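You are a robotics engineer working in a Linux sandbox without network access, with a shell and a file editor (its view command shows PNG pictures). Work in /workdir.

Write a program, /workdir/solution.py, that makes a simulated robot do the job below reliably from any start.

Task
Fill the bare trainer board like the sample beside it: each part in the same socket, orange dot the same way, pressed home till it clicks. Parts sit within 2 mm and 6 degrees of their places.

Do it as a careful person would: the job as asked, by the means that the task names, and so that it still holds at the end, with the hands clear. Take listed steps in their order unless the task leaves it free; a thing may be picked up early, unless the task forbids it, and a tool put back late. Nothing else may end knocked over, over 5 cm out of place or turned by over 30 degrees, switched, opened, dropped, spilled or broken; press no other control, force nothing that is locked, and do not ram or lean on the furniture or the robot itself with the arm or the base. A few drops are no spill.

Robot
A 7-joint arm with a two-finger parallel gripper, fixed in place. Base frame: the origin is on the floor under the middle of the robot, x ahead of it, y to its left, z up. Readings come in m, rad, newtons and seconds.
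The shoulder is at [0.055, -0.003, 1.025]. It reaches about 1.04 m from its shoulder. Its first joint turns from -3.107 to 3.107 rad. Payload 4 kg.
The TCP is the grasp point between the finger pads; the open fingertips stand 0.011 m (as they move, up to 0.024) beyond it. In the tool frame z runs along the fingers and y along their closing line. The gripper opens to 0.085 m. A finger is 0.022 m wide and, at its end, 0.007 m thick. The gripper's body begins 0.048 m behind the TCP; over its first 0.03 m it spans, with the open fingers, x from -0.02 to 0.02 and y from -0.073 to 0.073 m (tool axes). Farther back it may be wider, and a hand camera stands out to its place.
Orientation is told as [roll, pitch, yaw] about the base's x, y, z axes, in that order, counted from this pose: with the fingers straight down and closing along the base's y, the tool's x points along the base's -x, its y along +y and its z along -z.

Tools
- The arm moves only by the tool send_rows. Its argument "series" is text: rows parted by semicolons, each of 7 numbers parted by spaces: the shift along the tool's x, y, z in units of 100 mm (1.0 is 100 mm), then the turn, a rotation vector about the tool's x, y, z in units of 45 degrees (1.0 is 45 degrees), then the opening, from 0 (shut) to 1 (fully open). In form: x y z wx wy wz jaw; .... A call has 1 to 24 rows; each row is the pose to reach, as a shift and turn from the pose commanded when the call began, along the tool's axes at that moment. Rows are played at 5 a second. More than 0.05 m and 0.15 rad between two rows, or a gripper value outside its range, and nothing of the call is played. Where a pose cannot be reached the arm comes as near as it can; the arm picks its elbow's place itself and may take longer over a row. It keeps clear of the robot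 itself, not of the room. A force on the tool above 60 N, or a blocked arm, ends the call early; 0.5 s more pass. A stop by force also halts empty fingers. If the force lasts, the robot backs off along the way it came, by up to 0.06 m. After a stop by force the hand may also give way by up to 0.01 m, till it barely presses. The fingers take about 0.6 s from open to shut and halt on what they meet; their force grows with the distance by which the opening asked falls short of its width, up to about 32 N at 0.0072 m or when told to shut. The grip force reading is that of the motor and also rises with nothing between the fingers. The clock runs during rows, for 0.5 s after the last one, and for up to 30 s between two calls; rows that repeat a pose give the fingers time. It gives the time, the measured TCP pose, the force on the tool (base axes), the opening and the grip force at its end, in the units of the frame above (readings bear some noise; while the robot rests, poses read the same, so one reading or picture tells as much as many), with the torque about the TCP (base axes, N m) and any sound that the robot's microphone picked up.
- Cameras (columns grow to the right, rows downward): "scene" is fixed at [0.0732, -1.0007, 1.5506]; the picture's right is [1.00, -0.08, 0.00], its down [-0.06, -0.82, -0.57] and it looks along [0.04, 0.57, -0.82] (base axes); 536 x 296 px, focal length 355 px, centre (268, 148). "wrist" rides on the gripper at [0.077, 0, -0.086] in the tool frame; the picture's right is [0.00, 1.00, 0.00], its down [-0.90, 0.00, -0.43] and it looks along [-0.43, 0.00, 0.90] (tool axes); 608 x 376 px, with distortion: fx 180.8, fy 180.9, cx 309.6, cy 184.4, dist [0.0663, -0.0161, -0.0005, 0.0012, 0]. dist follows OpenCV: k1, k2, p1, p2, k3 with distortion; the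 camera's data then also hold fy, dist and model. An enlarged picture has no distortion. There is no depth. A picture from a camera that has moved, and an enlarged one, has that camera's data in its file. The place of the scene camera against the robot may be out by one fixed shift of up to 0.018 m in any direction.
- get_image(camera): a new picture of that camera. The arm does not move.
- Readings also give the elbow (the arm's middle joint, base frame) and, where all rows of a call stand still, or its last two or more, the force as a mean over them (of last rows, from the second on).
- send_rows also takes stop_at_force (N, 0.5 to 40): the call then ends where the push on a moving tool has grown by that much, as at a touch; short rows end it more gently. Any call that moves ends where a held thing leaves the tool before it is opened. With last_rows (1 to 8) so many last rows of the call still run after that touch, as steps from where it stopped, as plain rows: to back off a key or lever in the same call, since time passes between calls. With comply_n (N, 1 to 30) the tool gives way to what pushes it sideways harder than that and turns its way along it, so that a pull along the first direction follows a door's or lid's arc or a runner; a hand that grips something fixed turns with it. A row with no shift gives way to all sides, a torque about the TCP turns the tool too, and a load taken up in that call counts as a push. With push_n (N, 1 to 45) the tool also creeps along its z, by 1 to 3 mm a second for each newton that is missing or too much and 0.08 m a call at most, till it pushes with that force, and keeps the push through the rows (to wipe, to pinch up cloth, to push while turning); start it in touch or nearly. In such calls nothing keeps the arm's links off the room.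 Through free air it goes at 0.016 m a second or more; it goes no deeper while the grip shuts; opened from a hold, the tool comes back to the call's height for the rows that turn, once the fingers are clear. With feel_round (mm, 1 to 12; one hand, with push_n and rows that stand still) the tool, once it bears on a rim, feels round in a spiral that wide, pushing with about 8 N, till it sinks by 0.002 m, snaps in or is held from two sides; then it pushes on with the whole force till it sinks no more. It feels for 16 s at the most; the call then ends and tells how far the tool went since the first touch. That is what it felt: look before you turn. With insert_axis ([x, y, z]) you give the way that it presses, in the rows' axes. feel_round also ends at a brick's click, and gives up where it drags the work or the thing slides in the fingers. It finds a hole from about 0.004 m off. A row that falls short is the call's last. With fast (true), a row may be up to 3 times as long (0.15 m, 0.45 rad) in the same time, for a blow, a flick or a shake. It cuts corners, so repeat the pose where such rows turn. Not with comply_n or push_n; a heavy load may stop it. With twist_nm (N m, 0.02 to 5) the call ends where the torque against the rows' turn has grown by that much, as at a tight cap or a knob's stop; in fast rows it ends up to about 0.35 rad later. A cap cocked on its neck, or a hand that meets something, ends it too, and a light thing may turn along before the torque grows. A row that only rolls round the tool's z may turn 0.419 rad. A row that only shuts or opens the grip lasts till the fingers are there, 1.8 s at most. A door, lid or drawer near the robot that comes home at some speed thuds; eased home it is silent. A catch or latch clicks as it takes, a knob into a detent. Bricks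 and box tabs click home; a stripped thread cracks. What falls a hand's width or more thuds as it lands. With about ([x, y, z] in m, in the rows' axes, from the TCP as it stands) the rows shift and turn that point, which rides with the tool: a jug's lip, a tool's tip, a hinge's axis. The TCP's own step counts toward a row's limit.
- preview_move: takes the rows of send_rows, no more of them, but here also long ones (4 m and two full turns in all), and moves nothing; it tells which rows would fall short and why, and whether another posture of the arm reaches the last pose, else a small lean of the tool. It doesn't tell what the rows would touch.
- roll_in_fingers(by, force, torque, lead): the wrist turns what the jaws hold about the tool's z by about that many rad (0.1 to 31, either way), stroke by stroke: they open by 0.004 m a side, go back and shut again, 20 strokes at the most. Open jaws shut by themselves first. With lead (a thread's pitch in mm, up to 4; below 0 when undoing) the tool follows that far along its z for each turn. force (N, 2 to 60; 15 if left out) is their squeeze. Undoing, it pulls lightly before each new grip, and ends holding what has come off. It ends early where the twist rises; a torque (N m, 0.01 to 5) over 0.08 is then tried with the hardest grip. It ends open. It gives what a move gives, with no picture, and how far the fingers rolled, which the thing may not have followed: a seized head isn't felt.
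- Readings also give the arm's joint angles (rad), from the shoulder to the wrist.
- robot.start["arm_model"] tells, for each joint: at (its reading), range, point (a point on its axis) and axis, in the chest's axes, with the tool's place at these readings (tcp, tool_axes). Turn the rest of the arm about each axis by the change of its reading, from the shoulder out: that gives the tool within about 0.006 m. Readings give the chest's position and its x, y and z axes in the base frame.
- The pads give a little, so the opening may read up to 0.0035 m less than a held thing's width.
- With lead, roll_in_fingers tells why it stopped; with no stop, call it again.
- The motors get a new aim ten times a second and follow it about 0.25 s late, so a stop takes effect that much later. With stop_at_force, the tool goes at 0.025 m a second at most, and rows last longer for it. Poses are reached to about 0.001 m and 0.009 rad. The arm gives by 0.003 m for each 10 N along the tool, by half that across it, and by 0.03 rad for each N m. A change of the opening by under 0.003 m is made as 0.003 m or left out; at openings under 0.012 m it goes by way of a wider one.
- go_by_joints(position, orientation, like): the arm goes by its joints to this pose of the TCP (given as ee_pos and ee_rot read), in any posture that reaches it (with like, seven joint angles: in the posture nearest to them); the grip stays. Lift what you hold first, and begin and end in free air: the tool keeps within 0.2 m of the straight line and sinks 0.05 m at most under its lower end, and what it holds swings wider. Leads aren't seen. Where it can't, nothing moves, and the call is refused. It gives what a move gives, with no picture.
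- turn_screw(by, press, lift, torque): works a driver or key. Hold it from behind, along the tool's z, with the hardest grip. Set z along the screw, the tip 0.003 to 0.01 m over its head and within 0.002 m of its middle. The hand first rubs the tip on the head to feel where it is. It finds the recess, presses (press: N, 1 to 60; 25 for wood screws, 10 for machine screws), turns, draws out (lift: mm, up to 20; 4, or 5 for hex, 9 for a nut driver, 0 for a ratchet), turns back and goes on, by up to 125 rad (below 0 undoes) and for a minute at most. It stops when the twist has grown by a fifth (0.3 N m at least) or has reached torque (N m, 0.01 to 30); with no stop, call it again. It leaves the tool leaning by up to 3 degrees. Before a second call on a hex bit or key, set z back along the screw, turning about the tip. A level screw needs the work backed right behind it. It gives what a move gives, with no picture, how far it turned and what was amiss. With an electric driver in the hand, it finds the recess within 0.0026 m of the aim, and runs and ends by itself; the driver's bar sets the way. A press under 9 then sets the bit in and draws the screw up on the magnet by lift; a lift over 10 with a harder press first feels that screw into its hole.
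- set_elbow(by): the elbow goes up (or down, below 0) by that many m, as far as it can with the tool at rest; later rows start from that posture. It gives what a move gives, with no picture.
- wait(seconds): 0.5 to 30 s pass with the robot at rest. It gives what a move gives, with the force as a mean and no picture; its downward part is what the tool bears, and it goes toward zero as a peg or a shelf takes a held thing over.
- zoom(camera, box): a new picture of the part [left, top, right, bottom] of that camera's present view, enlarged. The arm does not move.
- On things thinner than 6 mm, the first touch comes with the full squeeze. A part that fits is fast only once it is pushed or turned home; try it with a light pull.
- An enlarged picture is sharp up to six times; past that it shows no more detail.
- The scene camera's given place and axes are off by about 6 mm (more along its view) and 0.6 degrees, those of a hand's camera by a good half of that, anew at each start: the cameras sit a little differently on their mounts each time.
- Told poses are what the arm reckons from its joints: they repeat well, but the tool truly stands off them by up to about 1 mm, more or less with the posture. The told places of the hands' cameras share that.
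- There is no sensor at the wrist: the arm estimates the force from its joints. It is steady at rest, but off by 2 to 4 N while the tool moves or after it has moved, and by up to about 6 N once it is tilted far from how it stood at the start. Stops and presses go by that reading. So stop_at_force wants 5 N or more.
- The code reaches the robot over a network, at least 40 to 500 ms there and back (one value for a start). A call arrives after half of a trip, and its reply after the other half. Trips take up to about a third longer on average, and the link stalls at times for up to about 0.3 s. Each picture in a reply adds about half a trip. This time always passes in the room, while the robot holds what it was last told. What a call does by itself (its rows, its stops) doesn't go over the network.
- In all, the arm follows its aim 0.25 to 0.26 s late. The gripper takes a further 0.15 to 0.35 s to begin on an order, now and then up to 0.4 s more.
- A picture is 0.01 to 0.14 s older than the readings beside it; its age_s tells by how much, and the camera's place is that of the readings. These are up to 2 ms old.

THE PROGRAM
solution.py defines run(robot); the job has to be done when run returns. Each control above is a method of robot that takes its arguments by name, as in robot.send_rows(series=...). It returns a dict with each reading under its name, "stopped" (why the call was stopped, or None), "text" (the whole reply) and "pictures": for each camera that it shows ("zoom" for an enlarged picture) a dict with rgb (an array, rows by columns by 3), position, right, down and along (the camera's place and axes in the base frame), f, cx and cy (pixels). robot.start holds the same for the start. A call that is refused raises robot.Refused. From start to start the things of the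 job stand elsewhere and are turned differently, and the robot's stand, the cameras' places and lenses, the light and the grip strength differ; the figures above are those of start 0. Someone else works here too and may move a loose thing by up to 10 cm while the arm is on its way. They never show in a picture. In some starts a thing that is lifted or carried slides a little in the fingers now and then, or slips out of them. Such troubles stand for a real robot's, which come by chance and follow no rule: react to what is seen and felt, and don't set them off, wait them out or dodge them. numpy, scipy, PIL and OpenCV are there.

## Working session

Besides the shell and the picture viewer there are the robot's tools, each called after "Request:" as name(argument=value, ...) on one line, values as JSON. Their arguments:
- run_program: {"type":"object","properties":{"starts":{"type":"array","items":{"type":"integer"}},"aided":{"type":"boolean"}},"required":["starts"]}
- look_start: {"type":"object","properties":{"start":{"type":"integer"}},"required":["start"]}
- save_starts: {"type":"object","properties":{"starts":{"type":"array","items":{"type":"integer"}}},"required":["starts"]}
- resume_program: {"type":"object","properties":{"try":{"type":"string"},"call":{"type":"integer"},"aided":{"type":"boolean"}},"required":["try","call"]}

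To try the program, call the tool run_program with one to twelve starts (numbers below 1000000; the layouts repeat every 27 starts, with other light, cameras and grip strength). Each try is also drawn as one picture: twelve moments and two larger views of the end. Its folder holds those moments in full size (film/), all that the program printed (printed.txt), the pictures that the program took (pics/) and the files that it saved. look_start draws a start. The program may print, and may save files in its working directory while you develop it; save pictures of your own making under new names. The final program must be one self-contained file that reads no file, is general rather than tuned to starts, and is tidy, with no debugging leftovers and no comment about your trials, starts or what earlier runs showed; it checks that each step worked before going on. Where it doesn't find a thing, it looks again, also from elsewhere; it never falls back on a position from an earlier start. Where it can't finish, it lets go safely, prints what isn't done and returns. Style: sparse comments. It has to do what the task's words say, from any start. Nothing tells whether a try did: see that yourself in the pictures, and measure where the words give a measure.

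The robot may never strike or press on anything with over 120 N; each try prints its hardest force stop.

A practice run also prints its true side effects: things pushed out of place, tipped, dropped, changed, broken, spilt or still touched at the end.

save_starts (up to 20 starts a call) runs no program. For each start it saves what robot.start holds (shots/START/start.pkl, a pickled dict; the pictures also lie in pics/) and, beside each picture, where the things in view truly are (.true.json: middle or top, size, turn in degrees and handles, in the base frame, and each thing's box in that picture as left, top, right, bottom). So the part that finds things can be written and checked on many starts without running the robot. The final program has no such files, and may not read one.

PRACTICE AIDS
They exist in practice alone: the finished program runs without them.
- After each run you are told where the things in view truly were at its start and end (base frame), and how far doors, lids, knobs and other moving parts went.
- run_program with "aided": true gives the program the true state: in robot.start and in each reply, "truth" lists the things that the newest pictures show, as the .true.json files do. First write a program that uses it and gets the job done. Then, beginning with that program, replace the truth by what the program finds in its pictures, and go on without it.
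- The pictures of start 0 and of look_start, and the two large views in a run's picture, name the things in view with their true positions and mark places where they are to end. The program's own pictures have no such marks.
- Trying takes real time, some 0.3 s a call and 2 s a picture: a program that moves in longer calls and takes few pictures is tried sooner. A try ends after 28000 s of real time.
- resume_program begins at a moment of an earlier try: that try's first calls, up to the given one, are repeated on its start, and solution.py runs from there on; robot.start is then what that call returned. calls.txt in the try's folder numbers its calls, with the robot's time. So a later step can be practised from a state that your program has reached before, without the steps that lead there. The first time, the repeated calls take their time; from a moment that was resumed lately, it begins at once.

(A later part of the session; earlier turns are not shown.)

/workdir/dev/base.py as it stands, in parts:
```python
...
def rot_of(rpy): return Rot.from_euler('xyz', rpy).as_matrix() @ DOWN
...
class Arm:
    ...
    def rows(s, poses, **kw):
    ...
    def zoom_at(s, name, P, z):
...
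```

View /workdir/pics/m.png

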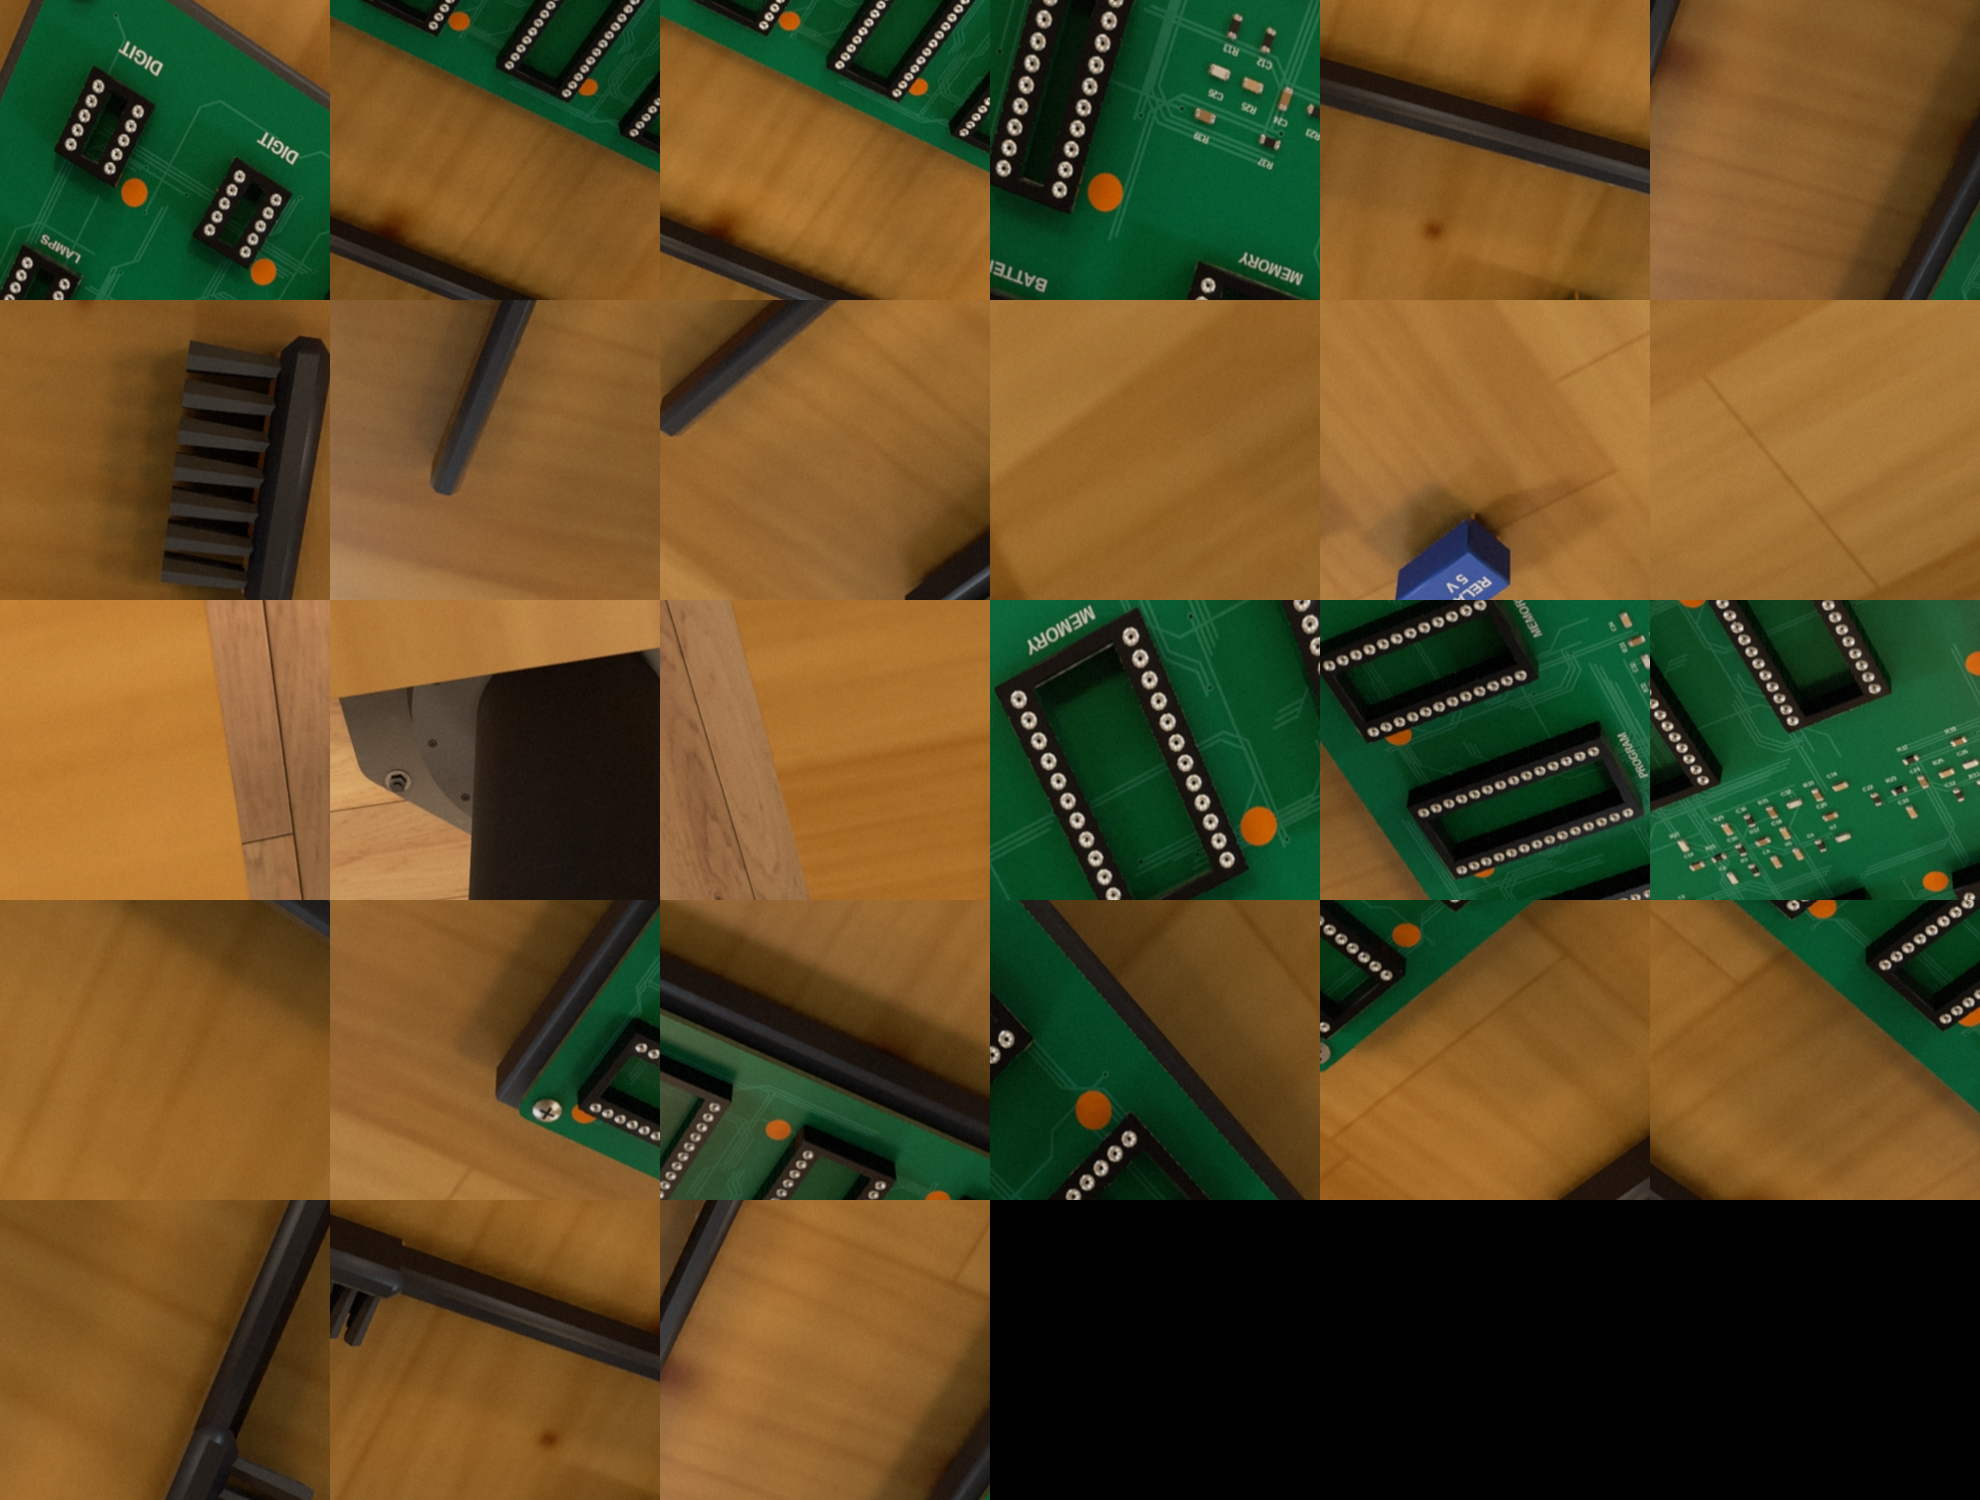

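```bash
cd /workdir; python3 -c "
import pickle,cv2,numpy as np
np.set_printoptions(precision=4,suppress=True)
for n in [f'{a}{y}_all' for a in 'bs' for y in [0,90,180,-70]]+['p0_0','p0_1','p1_0']:
    z=pickle.load(open(f'runs/005_start0/{n}.pkl','rb'))['pictures']['zoom']
    M=np.array([z['right'],z['down'],z['along']]).T
    R=M@np.array([[0, 1, 0], [-0.902, 0, -0.431], [-0.431, 0, 0.902]])
    print(n,z['position']-R@[0.0766,0,-0.0863],np.degrees(np.arctan2(-R[1,0],-R[0,0])),R[:,2])
"; head -40 runs/005_start0/calls.txt | grep send
```

```text
b0_all [ 0.0751 -0.5845  0.8565] 0.25010309149202314 [-0.0007  0.001  -0.9997]
b90_all [ 0.0409 -0.5498  0.8574] 89.84197149928764 [-0.0016 -0.0022 -0.9996]
b180_all [ 0.0063 -0.585   0.8563] -179.99666444734515 [ 0.0023 -0.0017 -0.9997]
b-70_all [ 0.0532 -0.6173  0.8565] -70.0561725173271 [-0.0013  0.0025 -0.9996]
s0_all [ 0.0295 -0.6121  0.8575] -60.33841970244925 [ 0.0005  0.0029 -0.9996]
s90_all [ 0.0291 -0.6116  0.8576] -59.84604563163741 [ 0.0006  0.0028 -0.9997]
s180_all [ 0.0291 -0.6117  0.8577] -59.857186208326496 [ 0.0002  0.0028 -0.9997]
s-70_all [ 0.0291 -0.6117  0.8576] -59.85380955288318 [ 0.0003  0.0029 -0.9997]
p0_0 [ 0.0299 -0.6115  0.857 ] -59.89362275374048 [ 0.0002  0.0027 -0.9997]
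p0_1 [ 0.0302 -0.6115  0.8567] -59.879021496971696 [ 0.0004  0.003  -0.9997]
p1_0 [ 0.0228 -0.6602  0.856 ] -70.07840279573405 [ 0.0006  0.0028 -0.9997]
1 2.8 s send_rows
7 7.0 s send_rows
13 11.3 s send_rows
19 16.0 s send_rows
25 18.5 s send_rows
31 20.2 s send_rows
37 21.9 s send_rows
```

```bash
cd /workdir; cat >> dev/base.py <<'EOF'
    def go(s, p, yaw, jaw=None, hold=2, step=0.04, **kw):
        p = np.array(p, float); jaw = s.jaw if jaw is None else jaw
        if not hasattr(s, 'yaw'): s.yaw = s.r.start['ee_rot'][2]
        n = int(max(1, np.ceil(np.linalg.norm(p - s.p) / step), np.ceil(abs(yaw - s.yaw) / 0.14)))
        P = [(s.p + (p - s.p) * (i / n), rot_of([0, 0, s.yaw + (yaw - s.yaw) * i / n]), jaw) for i in range(1, n + 1)]
        P += [P[-1]] * hold
        for i in range(0, len(P), 20):
            r = s.rows(P[i:i + 20], **kw)
            if r['stopped']: print('STOP', r['text']); break
        s.yaw = yaw
        return r
EOF
cat dev/base.py > solution.py; cat >> solution.py <<'EOF'
def run(robot):
    a = Arm(robot)
    T = robot.start['truth']
    for nm, c, yaws in [('s', np.array([-0.153, -0.581, 0.79]), [-80, 0, 90, 180])]:
      for yaw in yaws:
        R = rot_of([0, 0, np.radians(yaw)])
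        a.go(c + [0, 0, 0.075] - R[:, 0] * 0.035, np.radians(yaw))
        a.zoom_at(f'{nm}{yaw}_all', c, 1.7)
        for i, d in enumerate([(-1, -1), (-1, 1), (1, -1), (1, 1)]):
            a.zoom_at(f'{nm}{yaw}_{i}', c + [d[0] * 0.036, d[1] * 0.028, 0], 3.3)
    a.go([0.1, -0.6, 0.9], 0)
    for i, t in enumerate(T[:9]):
        c = np.array(t['centre'])
        for j, (dy, off) in enumerate([(0, -0.077), (90, 0.03), (180, 0.03)]):
            yaw = np.radians((t['yaw'] + 90 + 180 + dy + 55) % 360 - 55)
            R = rot_of([0, 0, yaw])
            r = a.go(np.array([c[0], c[1], 0.82]) + R[:, 0] * off, yaw)
            print(i, j, np.round(a.p - r['ee_pos'], 4), r['ee_rot'], round(yaw, 3), r['joint angles'])
            a.zoom_at(f'p{i}_{j}', c, 6 if i else 4.5)
EOF
```

```text
(no output)
```

Request:
run_program(starts=[0], aided=true)

```text
start 0: the program ran to its end; ended at 142 s after 87 calls; force stops 0; side effects: none; picture: runs/006_start0/film.png
truly, at the start (base frame, m): white ceramic chip middle [0.313, -0.502, 0.766], turned 159.0 degrees; purple boot chip middle [0.198, -0.569, 0.766], turned -69.0 degrees; black carrier chip middle [0.335, -0.651, 0.766], turned 54.0 degrees; battery module middle [0.259, -0.514, 0.767], turned 153.0 degrees; lamp bar middle [0.083, -0.764, 0.767], turned 175.0 degrees; clock oscillator middle [0.236, -0.697, 0.767], turned 64.0 degrees; switch block middle [0.31, -0.562, 0.767], turned 84.0 degrees; tape relay middle [0.245, -0.613, 0.767], turned -79.0 degrees; digit display middle [0.286, -0.644, 0.767], turned -7.0 degrees; digit display middle [0.214, -0.747, 0.767], turned 47.0 degrees; bare trainer board middle [0.04, -0.585, 0.771], turned 180.0 degrees; debug probe middle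 [0.346, -0.728, 0.764], turned 180.0 degrees
truly, at the end (base frame, m): white ceramic chip middle [0.313, -0.502, 0.766], turned 159.0 degrees; purple boot chip middle [0.198, -0.569, 0.766], turned -69.0 degrees; black carrier chip middle [0.335, -0.651, 0.766], turned 54.0 degrees; battery module middle [0.259, -0.514, 0.767], turned 153.0 degrees; lamp bar middle [0.083, -0.764, 0.767], turned 175.0 degrees; clock oscillator middle [0.236, -0.697, 0.767], turned 64.0 degrees; switch block middle [0.31, -0.562, 0.767], turned 84.0 degrees; tape relay middle [0.245, -0.613, 0.767], turned -79.0 degrees; digit display middle [0.286, -0.644, 0.767], turned -7.0 degrees; digit display middle [0.214, -0.747, 0.767], turned 47.0 degrees; bare trainer board middle [0.04, -0.585, 0.771], turned 180.0 degrees; flux brush middle [0.04, -0.719, 0.766], turned 180.0 degrees; dead logic chip middle [-0.07, -0.745, 0.768], turned 175.0 degrees; red power plug middle [0.255, -0.83, 0.764], turned 180.0 degrees; scrap tray middle [-0.09, -0.745, 0.77], turned 180.0 degrees; dead logic chip middle [-0.09, -0.747, 0.768], turned -179.0 degrees
   -0.0002  0.    ] [0.0, -0.005, -1.206] 5.079 [-1.848, 1.094, -1.1, 1.386, 0.988, 1.25, 2.609]
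1 2 [-0.0005  0.      0.0001] [0.0, -0.002, 0.366] 0.367 [-1.407, 0.876, -0.044, 1.25, 0.038, 1.016, -1.415]
2 0 [ 0.0476 -0.0267  0.0003] [-0.004, -0.003, -0.421] -0.628 [-1.162, 1.414, 0.131, 0.028, -0.131, 1.693, -2.396]
2 1 [ 0.0504 -0.0093  0.0008] [-0.007, 0.003, 1.15] 0.942 [-1.278, 1.168, -0.023, 0.6, 0.017, 1.367, -0.726]
2 2 [ 0.0532 -0.0183  0.0006] [0.002, 0.009, 2.724] 2.513 [-1.285, 1.176, -0.281, 0.613, 0.26, 1.367, 0.703]
3 0 [0.0972 0.0006 0.0024] [-0.002, 0.004, 1.305] 1.1 [-1.253, 0.648, 0.033, 1.759, -0.03, 0.731, -0.534]
3 1 [0.08   0.0002 0.0019] [0.003, 0.004, 2.876] 2.67 [-1.518, 0.829, -0.384, 1.436, 0.347, 0.937, 0.777]
3 2 [0.0877 0.0038 0.0025] [0.007, -0.007, -1.836] 4.241 [-1.778, 0.876, -0.792, 1.595, 0.721, 0.974, 2.056]
4 0 [0.043  0.0377 0.0009] [0.0, 0.003, 1.691] 1.484 [-1.604, 1.344, -0.159, 0.206, 0.154, 1.59, 0.122]
4 1 [ 0.061  -0.0351  0.0016] [0.004, 0.012, 1.887] 3.054 [-1.587, 1.415, -0.147, 0.042, 0.147, 1.672, 0.326]
4 2 [ 0.0151 -0.0405  0.0012] [0.014, 0.0, -2.826] 4.625 [-1.642, 1.166, -0.312, 0.642, 0.29, 1.347, 1.77]
5 0 [ 0.1311 -0.052   0.0019] [-0.019, -0.003, 0.098] -0.454 [-1.335, 1.121, 0.239, 0.717, -0.225, 1.302, -1.546]
5 1 [ 0.1223 -0.0083  0.0013] [-0.005, 0.021, 1.669] 1.117 [-1.517, 1.239, 0.012, 0.44, -0.017, 1.442, 0.051]
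5 2 [ 0.1358 -0.0271  0.0022] [0.019, 0.003, -3.048] 2.688 [-1.548, 1.129, -0.244, 0.719, 0.227, 1.293, 1.478]
6 0 [ 0.2267 -0.0709  0.0052] [-0.019, 0.005, 0.447] -0.105 [-1.122, 0.74, 0.412, 1.632, -0.375, 0.829, -1.005]
6 1 [ 0.204  -0.0321  0.0043] [0.003, 0.018, 2.014] 1.466 [-1.494, 0.81, 0.007, 1.408, -0.012, 0.906, 0.379]
6 2 [ 0.2229 -0.0457  0.0053] [0.017, -0.007, -2.693] 3.037 [-1.709, 0.789, -0.414, 1.555, 0.387, 0.86, 1.602]
7 0 [0.1654 0.0342 0.0029] [0.017, -0.01, -2.402] 3.334 [-1.826, 1.093, -0.475, 0.873, 0.438, 1.237, 2.19]
7 1 [0.2018 0.0086 0.0045] [-0.007, -0.019, -0.943] 4.904 [-2.094, 1.552, -1.834, 1.243, 1.646, 1.808, 3.058]
7 2 [0.1848 0.0157 0.0038] [-0.017, 0.009, 0.628] 0.192 [-2.04, 1.419, -1.571, 1.03, 1.447, 1.63, -1.506]
8 0 [ 0.1473 -0.0199  0.0022] [-0.001, -0.016, -1.257] 4.59 [-1.688, 1.454, -1.63, 0.539, 1.564, 1.686, 3.03]
8 1 [ 0.1791 -0.0038  0.0037] [-0.016, 0.0, 0.316] -0.122 [-1.962, 1.407, -1.541, 1.012, 1.421, 1.618, -1.88]
8 2 [ 0.1675 -0.0182  0.0028] [0.002, 0.017, 1.883] 1.449 [-1.854, 1.438, -1.6, 0.894, 1.494, 1.662, -0.304]
```

```bash
cd /workdir; python3 -c "
import pickle,cv2,numpy as np
def L(n): return cv2.resize(pickle.load(open(f'runs/006_start0/{n}.pkl','rb'))['pictures']['zoom']['rgb'][:,:,::-1],(608,376))
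ims=[L(n) for n in ['p0_0','p0_1','p0_2','p1_0','p1_1','p1_2','s90_0','s90_1','s90_3']]
cv2.imwrite('pics/m.png',np.vstack([np.hstack(ims[i:i+3]) for i in range(0,9,3)]))
"
```

```text
(no output)
```

View /workdir/pics/m.png

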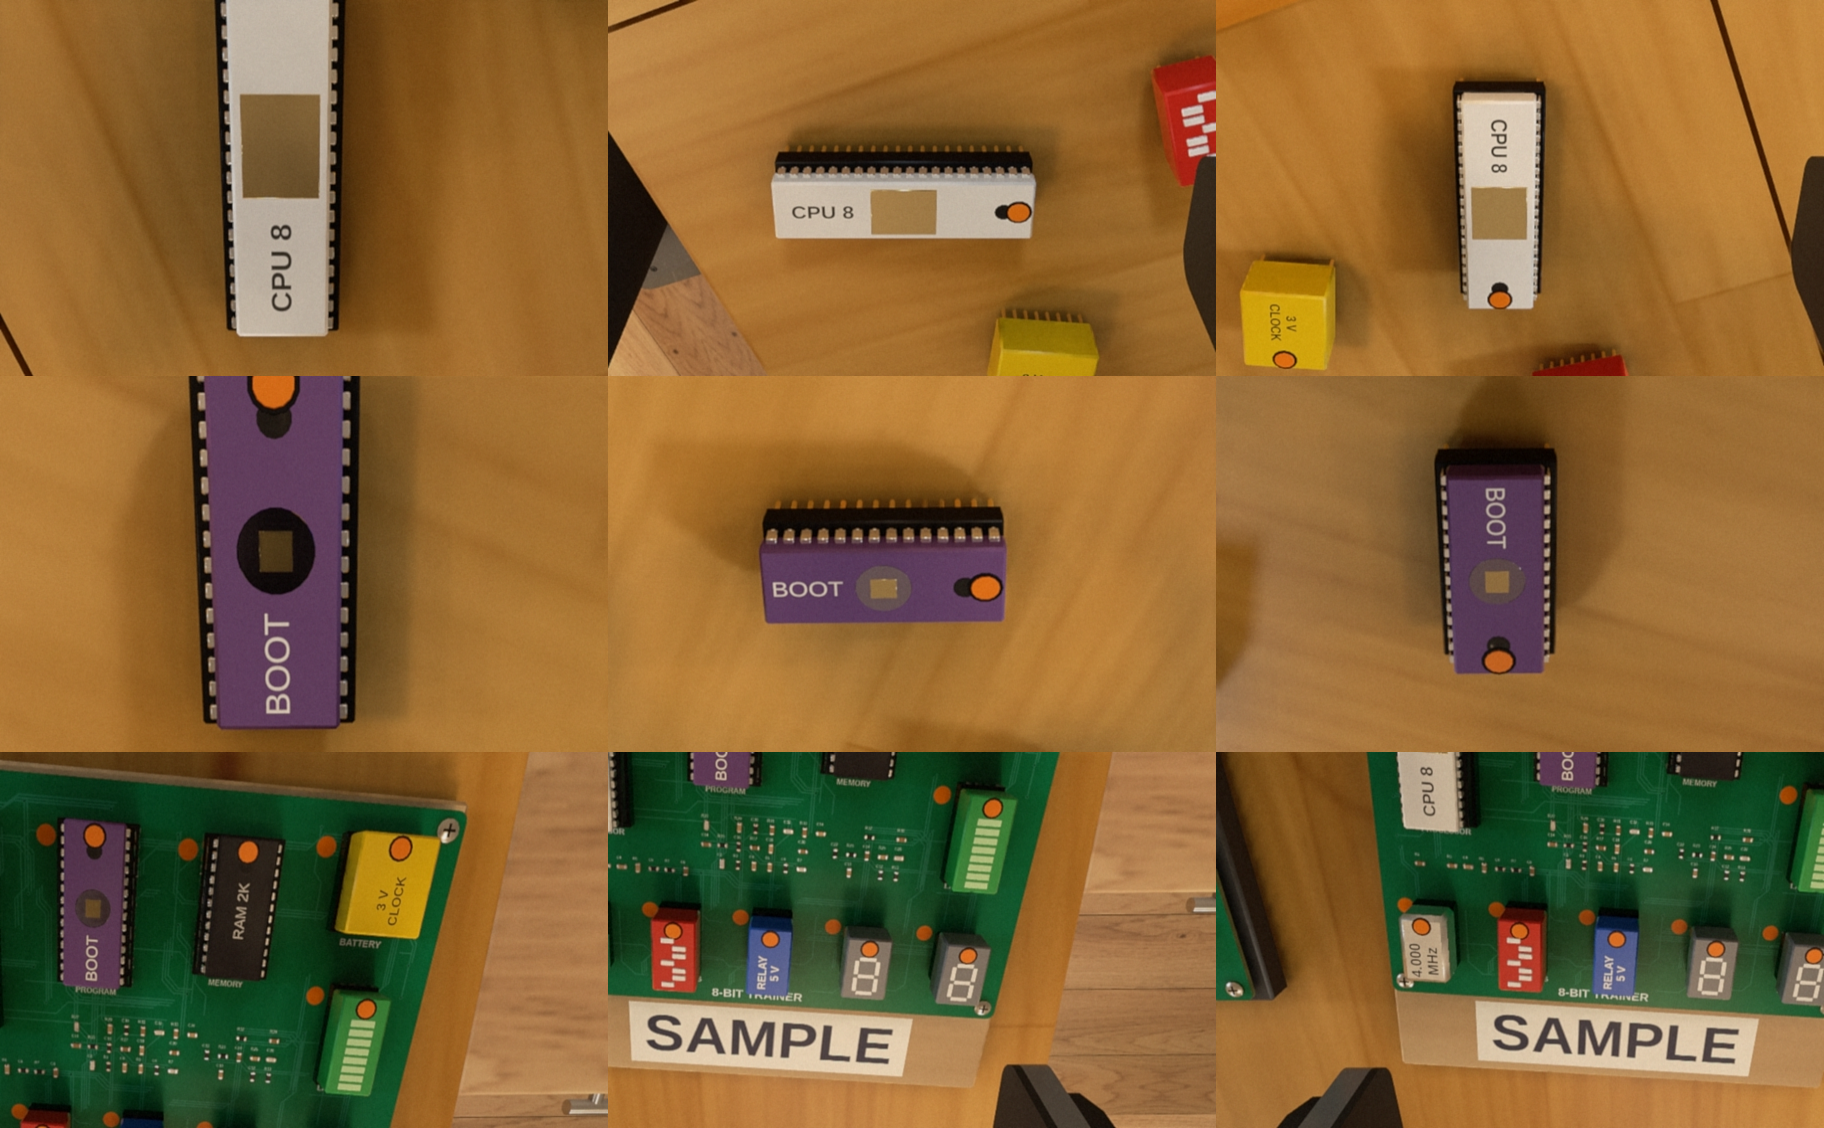

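```bash
cd /workdir; cat > dev/v.py <<'EOF'
import pickle, cv2, numpy as np
from scipy.spatial.transform import Rotation as Rot
from scipy.optimize import least_squares
np.set_printoptions(precision=4, suppress=True, linewidth=160)
def load(f):
    p = pickle.load(open(f, 'rb'))['pictures']; return p.get('zoom') or p['wrist']
class View:
    def __init__(s, pic, fix=np.zeros(6)):
        s.pic = pic; s.rgb = pic['rgb']
        M = np.array([pic['right'], pic['down'], pic['along']], float).T
        U, _, V = np.linalg.svd(M); s.M0 = U @ V; s.c0 = np.array(pic['position'], float)
        s.f = pic['f']; s.pp = np.array([pic['cx'], pic['cy']]); s.set(fix)
    def set(s, fix):
        s.M = s.M0 @ Rot.from_rotvec(fix[3:6]).as_matrix(); s.c = s.c0 + s.M0 @ fix[:3]
    def project(s, P):
        q = (np.asarray(P) - s.c) @ s.M
        return q[..., :2] / q[..., 2:] * s.f + s.pp
    def hit(s, uv, z):
        uv = np.asarray(uv, float)
        d = np.concatenate([(uv - s.pp) / s.f, np.ones(uv.shape[:-1] + (1,))], -1) @ s.M.T
        return s.c + d * ((z - s.c[2]) / d[..., 2:])
    def ortho(s, o, ex, ey, w, h, res):
        X, Y = np.meshgrid((np.arange(w) - (w - 1) / 2) * res, (np.arange(h) - (h - 1) / 2) * res)
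        uv = s.project(o + X[..., None] * ex + Y[..., None] * ey).astype(np.float32)
        return cv2.remap(s.rgb, uv[..., 0], uv[..., 1], cv2.INTER_CUBIC)
EOF
cat > dev/t1.py <<'EOF'
from v import *
o = np.array([0.04, -0.585, 0.782])
pts = []
ims=[]
for y in [0, 90, 180, -70]:
    acc = np.zeros((700, 850, 3), np.uint8)
    for i in range(4):
        v = View(load(f'../runs/005_start0/b{y}_{i}.pkl'))
        im = v.ortho(o, np.array([1, 0, 0]), np.array([0, -1, 0]), 850, 700, 0.0002)
        m = im.sum(2) > 0; acc[m] = im[m]
    ims.append(acc)
cv2.imwrite('../pics/m.png', np.vstack([np.hstack(ims[:2]), np.hstack(ims[2:])])[..., ::-1])
EOF
cd dev; python3 t1.py
```

```text
(no output)
```

View /workdir/pics/m.png

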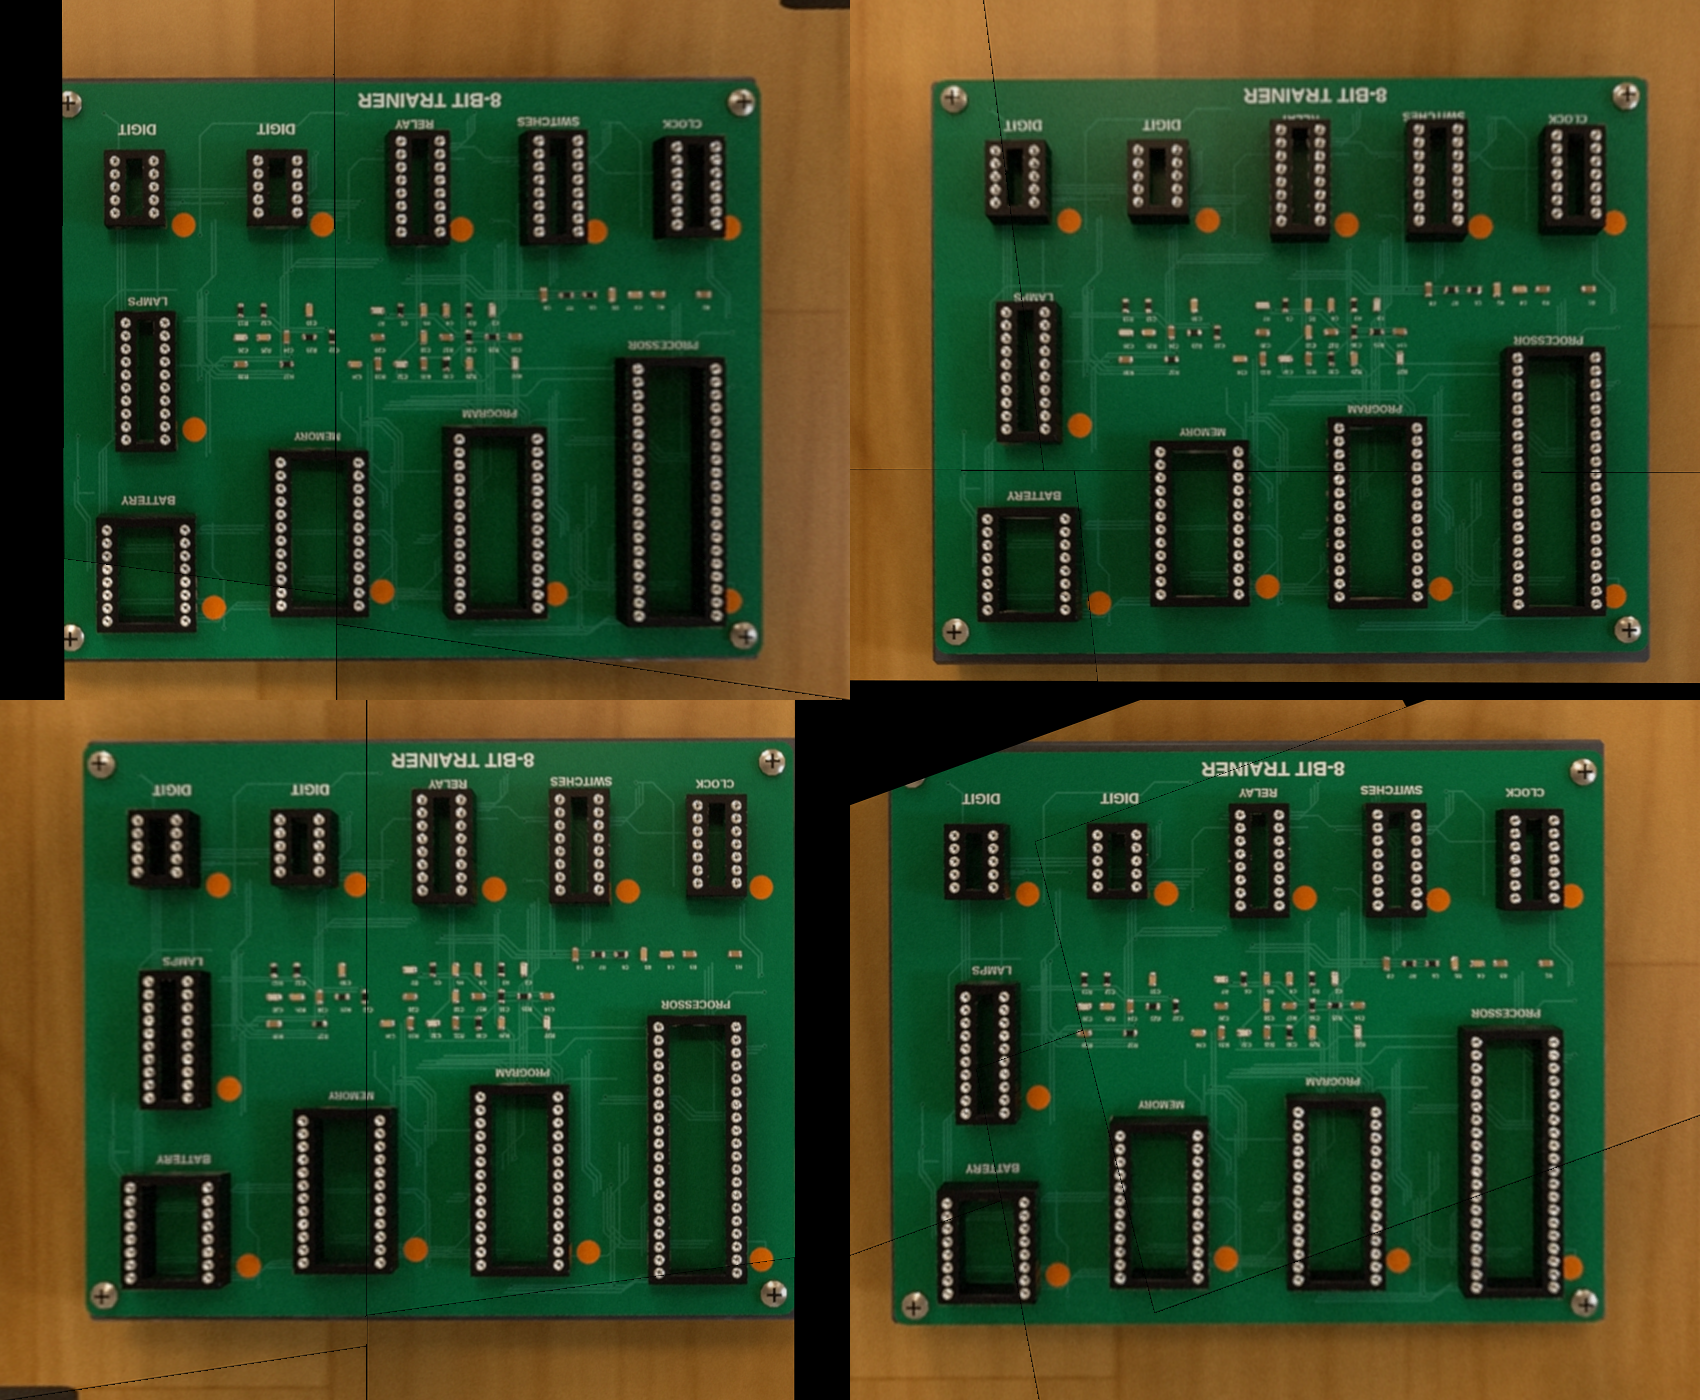

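```bash
cd /workdir/dev; cat > t2.py <<'EOF'
from v import *
from scipy.spatial import cKDTree
from scipy import ndimage as ndi
o = np.array([0.04, -0.585, 0.782])
S = [(134,187,5,3),(278,186,5,3),(420,186,8,3),(558,186,8,3),(697,186,7,3),(145,381,10,3),(146,576,8,6),(320,534,12,6),(498,523,14,6),(678,491,20,6)]
C0 = np.array([[(x-416)*0.0002/1.022, -(y-368)*0.0002/1.022] for x,y,_,_ in S])
def pins(C, pitch=0.00254):
    return np.array([[c[0]+sx*w*pitch/2, c[1]+(i-(n-1)/2)*pitch, 0] for c,(_,_,n,w) in zip(C,S) for sx in (-1,1) for i in range(n)])
def detect(v):
    res=0.0001
    im = v.ortho(o, np.array([1,0,0]), np.array([0,1,0]), 1700, 1400, res).astype(np.float32)
    g = im.min(2)
    d = cv2.GaussianBlur(g,(0,0),5.5)-cv2.GaussianBlur(g,(0,0),11)
    pk = (d==cv2.dilate(d,np.ones((15,15))))&(d>10)
    ok = cv2.erode((im.sum(2)>0).astype(np.uint8),np.ones((31,31)))>0
    y,x = np.nonzero(pk&ok)
    fx = x+0.5*(d[y,x-1]-d[y,x+1])/(d[y,x-1]-2*d[y,x]+d[y,x+1]); fy = y+0.5*(d[y-1,x]-d[y+1,x])/(d[y-1,x]-2*d[y,x]+d[y+1,x])
    P = o+np.c_[(fx-849.5)*res,(fy-699.5)*res,0*fx]
    return v.project(P), P
obs=[]
for k,y in enumerate([0,90,180,-70]):
    vs=[View(load(f'../runs/005_start0/b{y}_{i}.pkl')) for i in range(4)]
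    D=[detect(v) for v in vs]
    allP=np.vstack([d[1] for d in D])[:,:2]; t=cKDTree(allP); M=pins(C0)[:,:2]
    best=max(((np.exp(-(t.query(M*s+o[:2]+[dx,dy])[0]/0.0005)**2).sum(),s,dx,dy) for s in [1,1.01,1.02,1.03] for dx in np.arange(-.005,.005,.0003) for dy in np.arange(-.008,.002,.0003)))
    print(y,best)
    Q=M*best[1]+o[:2]+best[2:]
    for it in range(3):
        d,j=t.query(Q); m=d<0.0008
        H,_=cv2.findHomography(M[m]*1000,allP[j[m]]*1000,cv2.LMEDS); Q=cv2.perspectiveTransform(M[None]*1000,H)[0]/1000
    for v,(uv,P) in zip(vs,D):
        d,j=cKDTree(P[:,:2]).query(Q); m=d<0.0005
        obs.append((k,v,np.nonzero(m)[0],uv[j[m]]))
def res(x,free):
    C=np.vstack([C0[:1],C0[1:]+x[12:30].reshape(-1,2)]); P=pins(C,0.00254*(1+(x[30] if not free else 0)))@Rot.from_rotvec(x[9:12]).as_matrix().T+o+x[6:9]
    out=[]
    for k,v,i,uv in obs:
        v.set(x[:6]+(x[31+6*k:37+6*k] if free else 0)); out.append((v.project(P[i])-uv).ravel())
    out.append((C[4,1]-C[0,1:2])*1e6); out.append(x[31:]*np.tile([1e3]*3+[3e2]*3,4)); 
    return np.concatenate(out)
for free in (0,1):
    r=least_squares(res,np.zeros(55),args=(free,),loss='soft_l1',f_scale=0.5,x_scale=1e-3); x=r.x
    print('rms',r.fun.std(),len(r.fun),'fix',x[:6]*1e3,'board',x[6:12]*1e3,'scale',x[30]); print((x[31:].reshape(4,6)*1e3))
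    C=np.vstack([C0[:1],C0[1:]+x[12:30].reshape(-1,2)])+x[6:8]; print(np.round(C*1e3,2).tolist())
np.save('fix0.npy',x[:6])
EOF
python3 t2.py
```

```text
0 (np.float64(154.6952991370374), 1.02, np.float64(-0.001700000000000001), np.float64(-0.0038000000000000013))
90 (np.float64(137.0971047066815), 1.02, np.float64(0.0039999999999999975), np.float64(-0.001400000000000002))
180 (np.float64(143.68913141005845), 1.02, np.float64(0.002499999999999998), np.float64(0.0018999999999999972))
-70 (np.float64(173.7351507213578), 1.02, np.float64(-0.0041), np.float64(0.0015999999999999973))
rms 1.6520738965357349 3307 fix [-6.6754e+06  1.0832e+08 -2.5330e+08 -6.0298e+00  2.7535e+02 -5.6785e+02] board [-2.1227e+07 -1.5154e+06  2.2457e+08  4.3550e+00  9.2219e-01  6.3387e+02] scale 323327.9914426094
[[0. 0. 0. 0. 0. 0.]
 [0. 0. 0. 0. 0. 0.]
 [0. 0. 0. 0. 0. 0.]
 [0. 0. 0. 0. 0. 0.]]
[[-21226969.85, -1515364.45], [-12184195.29, -1506069.37], [-3131506.93, -1511428.45], [5590784.85, -1516639.55], [14319056.02, -1515364.45], [-20560890.98, -13767761.29], [-20588942.9, -26044300.44], [-9586457.7, -23443644.37], [1746493.31, -22797078.22], [13064498.41, -20874548.72]]
rms 0.2682740005968827 3307 fix [  15.3517   75.7651 -147.241    -4.8632 -136.8592  290.1877] board [   0.4527    0.1087  169.5324    5.0515   -1.225  -317.7722] scale -1.1740134157101632
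[[ 0.5349  0.0806  0.3939 -0.8173 -1.0207 -0.4203]
 [ 0.5952 -0.3925  0.0367  0.7671  1.0147  0.1941]
 [-0.7269 -0.2487 -0.5209 -0.6566 -0.6631 -0.3225]
 [-0.4541  1.0551  0.0147  0.7032  0.6677  0.5606]]
[[-54.73, 35.53], [-26.78, 35.56], [1.23, 35.56], [28.19, 35.53], [55.18, 35.53], [-52.7, -2.38], [-52.69, -40.31], [-18.74, -32.33], [16.27, -30.33], [51.27, -24.35]]
```

```bash
cd /workdir/dev; cat > t3.py <<'EOF'
exec(open('t2.py').read().split('def res(')[0].replace('print(y,best)',''))
SOCK=np.array([(-56,36),(-28,36),(0,36),(27,36),(54,36),(-54,-2),(-54,-40),(-20,-32),(15,-30),(50,-24)])/1000
PM=pins(SOCK)
def res(x):
    P=PM@Rot.from_rotvec(x[9:12]).as_matrix().T+o+x[6:9]
    out=[]
    for k,v,i,uv in obs:
        v.set(x[:6]+x[12+6*k:18+6*k]); out.append((v.project(P[i])-uv).ravel())
    out.append(x[12:]*np.tile([1/.0005]*3+[1/.001]*3,4)); out.append(x[:6]/([.003]*3+[.006]*3)); out.append(x[8:12]/1e-5)
    return np.concatenate(out)
r=least_squares(res,np.zeros(36),x_scale=1e-3); x=r.x
print('rms',r.fun.std(),'fix',x[:6]*1e3,'board',x[6:12]*1e3); print((x[12:].reshape(4,6)*1e3)); res(x)
np.save('fix0.npy',x[:6]); fix=x[:6]
ob=o+x[6:9]
def blobs(v):
    f=v.rgb.astype(np.float32); s=f[...,0]-f[...,1]*1.55
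    m=((s>25)&(f[...,0]>120)&(f[...,2]<0.4*f[...,0])).astype(np.uint8); out=[]
    for c in cv2.findContours(m,cv2.RETR_EXTERNAL,cv2.CHAIN_APPROX_NONE)[0]:
        A=cv2.contourArea(c)
        if 80<A<900:
            e=cv2.fitEllipse(c)
            if abs(A/(np.pi*e[1][0]*e[1][1]/4)-1)<0.025 and e[1][0]>0.65*e[1][1]: out.append((*e[0],e[1][1]+1))
    return np.array(out).reshape(-1,3)
def tri(rays):
    A=sum(np.eye(3)-np.outer(d,d) for c,d in rays); b=sum((np.eye(3)-np.outer(d,d))@c for c,d in rays); P=np.linalg.solve(A,b)
    return P,np.sqrt(np.mean([np.sum(np.cross(P-c,d)**2) for c,d in rays]))
def ray(v,uv):
    d=v.M@np.r_[(uv-v.pp)/v.f,1]; return v.c.copy(),d/np.linalg.norm(d)
MARK=[]
for sc,(_,_,n,w) in zip(SOCK,S):
    g=ob+[sc[0]+w*.00127+.0055,sc[1]-(n-1)*.00127,-.0045]; rays=[]
    for k,v,_,_ in obs:
        for b in blobs(v):
            if np.linalg.norm(v.hit(b[:2],g[2])-g)<0.004: rays.append(ray(v,b[:2]))
    if len(rays)>1:
        P,e=tri(rays); print('mark',(P-ob-[*sc,0])*1e3,len(rays),e*1e3, 'pins',w*1.27,(n-1)*1.27); MARK.append(P-ob)
MARK=np.array(MARK); MARK[:,2]=np.median(MARK[:,2])
# sample
so=np.array([-0.153,-0.566,0.782]); 
vs=[(k,View(load(f'../runs/006_start0/s{y}_{i}.pkl'),fix)) for k,y in enumerate([-80,0,90,180]) for i in range(4)]
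B=[blobs(v) for k,v in vs]
allP=np.vstack([v.hit(b[:,:2],0.7775) for (k,v),b in zip(vs,B)]); t=cKDTree(allP[:,:2])
Rz=lambda a:Rot.from_rotvec([0,0,a]).as_matrix()
best=max((np.exp(-(t.query((MARK@Rz(a).T+so)[:,:2]+[dx,dy])[0]/.001)**2).sum(),a,dx,dy) for a in np.radians(np.arange(-8,-2,.5)) for dx in np.arange(-.01,.01,.001) for dy in np.arange(-.025,.005,.001)); print(best)
so=so+[best[2],best[3],0]; a=best[1]
O=[]
for (k,v),b in zip(vs,B):
    d,j=cKDTree(v.hit(b[:,:2],0.7775)[:,:2]).query((MARK@Rz(a).T+so)[:,:2]); m=d<0.0025; O.append((k,v,np.nonzero(m)[0],b[j[m],:2]))
def res2(x):
    P=MARK@Rz(a+x[3]).T+so+x[:3]; out=[]
    for k,v,i,uv in O:
        v.set(fix+x[4+6*k:10+6*k]); out.append((v.project(P[i])-uv).ravel()/0.3)
    out.append(x[4:]*np.tile([1/.0005]*3+[1/.001]*3,4)); return np.concatenate(out)
r=least_squares(res2,np.zeros(28),x_scale=1e-3,loss='soft_l1'); x=r.x; res2(x); print(r.fun.std(),x[:4]*1e3); so=so+x[:3]; a+=x[3]
DOT=[]
for sc,(_,_,n,w) in zip(SOCK,S):
    g=so+Rz(a)@[sc[0],sc[1]-(n-1)*.00127+.001,.0095]; rays=[]; dia=[]
    for (k,v),bb in zip(vs,B):
        for b in bb:
            if np.linalg.norm(v.hit(b[:2],g[2])-g)<0.004: rays.append(ray(v,b[:2])); dia.append(b[2]/v.f*((g-v.c)@v.M[:,2]))
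    P,e=tri(rays); q=(Rz(a).T@(P-so)-[*sc,0]); DOT.append(q); print('dot',q*1e3,len(rays),round(e*1e3,3),'dia',np.median(dia)*1e3)
rows=[]
for kk in range(4):
  ims=[]
  for sc,q in zip(SOCK,DOT):
    c=so+Rz(a)@[*sc,q[2]]; v=min((v for k,v in vs if k==kk),key=lambda v:np.abs((v.project(c)-[304,188])/[304,188]).max())
    im=v.ortho(c,Rz(a)[:,0],-Rz(a)[:,1],201,561,0.0001); ims.append(im)
  rows.append(np.hstack(ims))
np.save('tops.npy',np.array(rows))
cv2.imwrite('../pics/m.png',np.vstack([rows[1],rows[2]])[...,::-1])
EOF
python3 t3.py
```

```text
rms 0.31093490973685994 fix [ 3.0693  0.4472  4.3574 -4.3044 -0.2165  3.49  ] board [ 1.2659 -0.6801  0.      0.0005 -0.0002  0.    ]
[[ 0.3037 -0.1464  0.2889  0.3869 -0.7745 -0.8347]
 [ 0.5274 -0.7351  0.0393  1.3633  0.8364  0.2987]
 [-0.9833  0.08   -0.282  -0.3449  0.6053  0.7092]
 [ 0.2375  0.8138  0.0748 -1.5249 -0.6732 -0.0763]]
mark [ 9.3741 -5.8434 -5.5489] 7 1.1551302745330148 pins 3.81 5.08
mark [ 9.4413 -6.0271 -5.1788] 8 1.0983592964146267 pins 3.81 5.08
mark [ 9.4245 -6.9233 -4.8186] 13 1.133764232896312 pins 3.81 8.89
mark [ 9.3634 -7.3554 -4.9504] 6 1.159664264967278 pins 3.81 8.89
mark [-14.8271 -37.2584 157.3875] 2 7.498026206558846e-05 pins 3.81 7.62
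mark [ 9.4493 -9.9191 -5.3312] 9 0.06984729770554936 pins 3.81 11.43
mark [13.3385 -6.965  -4.8395] 7 1.1129019867372496 pins 7.62 8.89
mark [ 13.2401 -12.5745  -5.0403] 9 0.06725631815311076 pins 7.62 13.97
mark [ 13.0997 -15.1401  -4.8397] 4 0.037386438205377556 pins 7.62 16.51
(np.float64(5.608577139594182), np.float64(-0.09599310885968812), np.float64(0.0009999999999999905), np.float64(-0.015999999999999993))
2.7468401096457002 [-0.5764 -0.0871 -0.873  10.9337]
dot [-0.0868 -6.1792 11.0543] 5 0.208 dia 4.959844031002511
dot [-0.0728 -6.0516 10.2687] 7 0.231 dia 4.686428522407322
dot [ 0.2062 -6.9138  9.7834] 12 0.331 dia 4.454632256201834
dot [ 0.6563 -7.2581  8.9048] 4 0.433 dia 4.777480670454018
dot [ 1.0817 -6.4259  9.0106] 6 0.594 dia 4.65939878533504
dot [-0.0774 -9.746  10.566 ] 8 0.141 dia 4.5284327895812
dot [ 0.0289 -7.8982 10.7358] 5 0.384 dia 4.882453411960507
dot [  0.1578 -12.6678   8.4392] 7 0.394 dia 4.506087953234139
dot [  0.6097 -15.4701   7.6075] 11 0.488 dia 4.609438900754655
dot [  0.9351 -22.9236   7.6457] 6 0.536 dia 4.515649714150593
```

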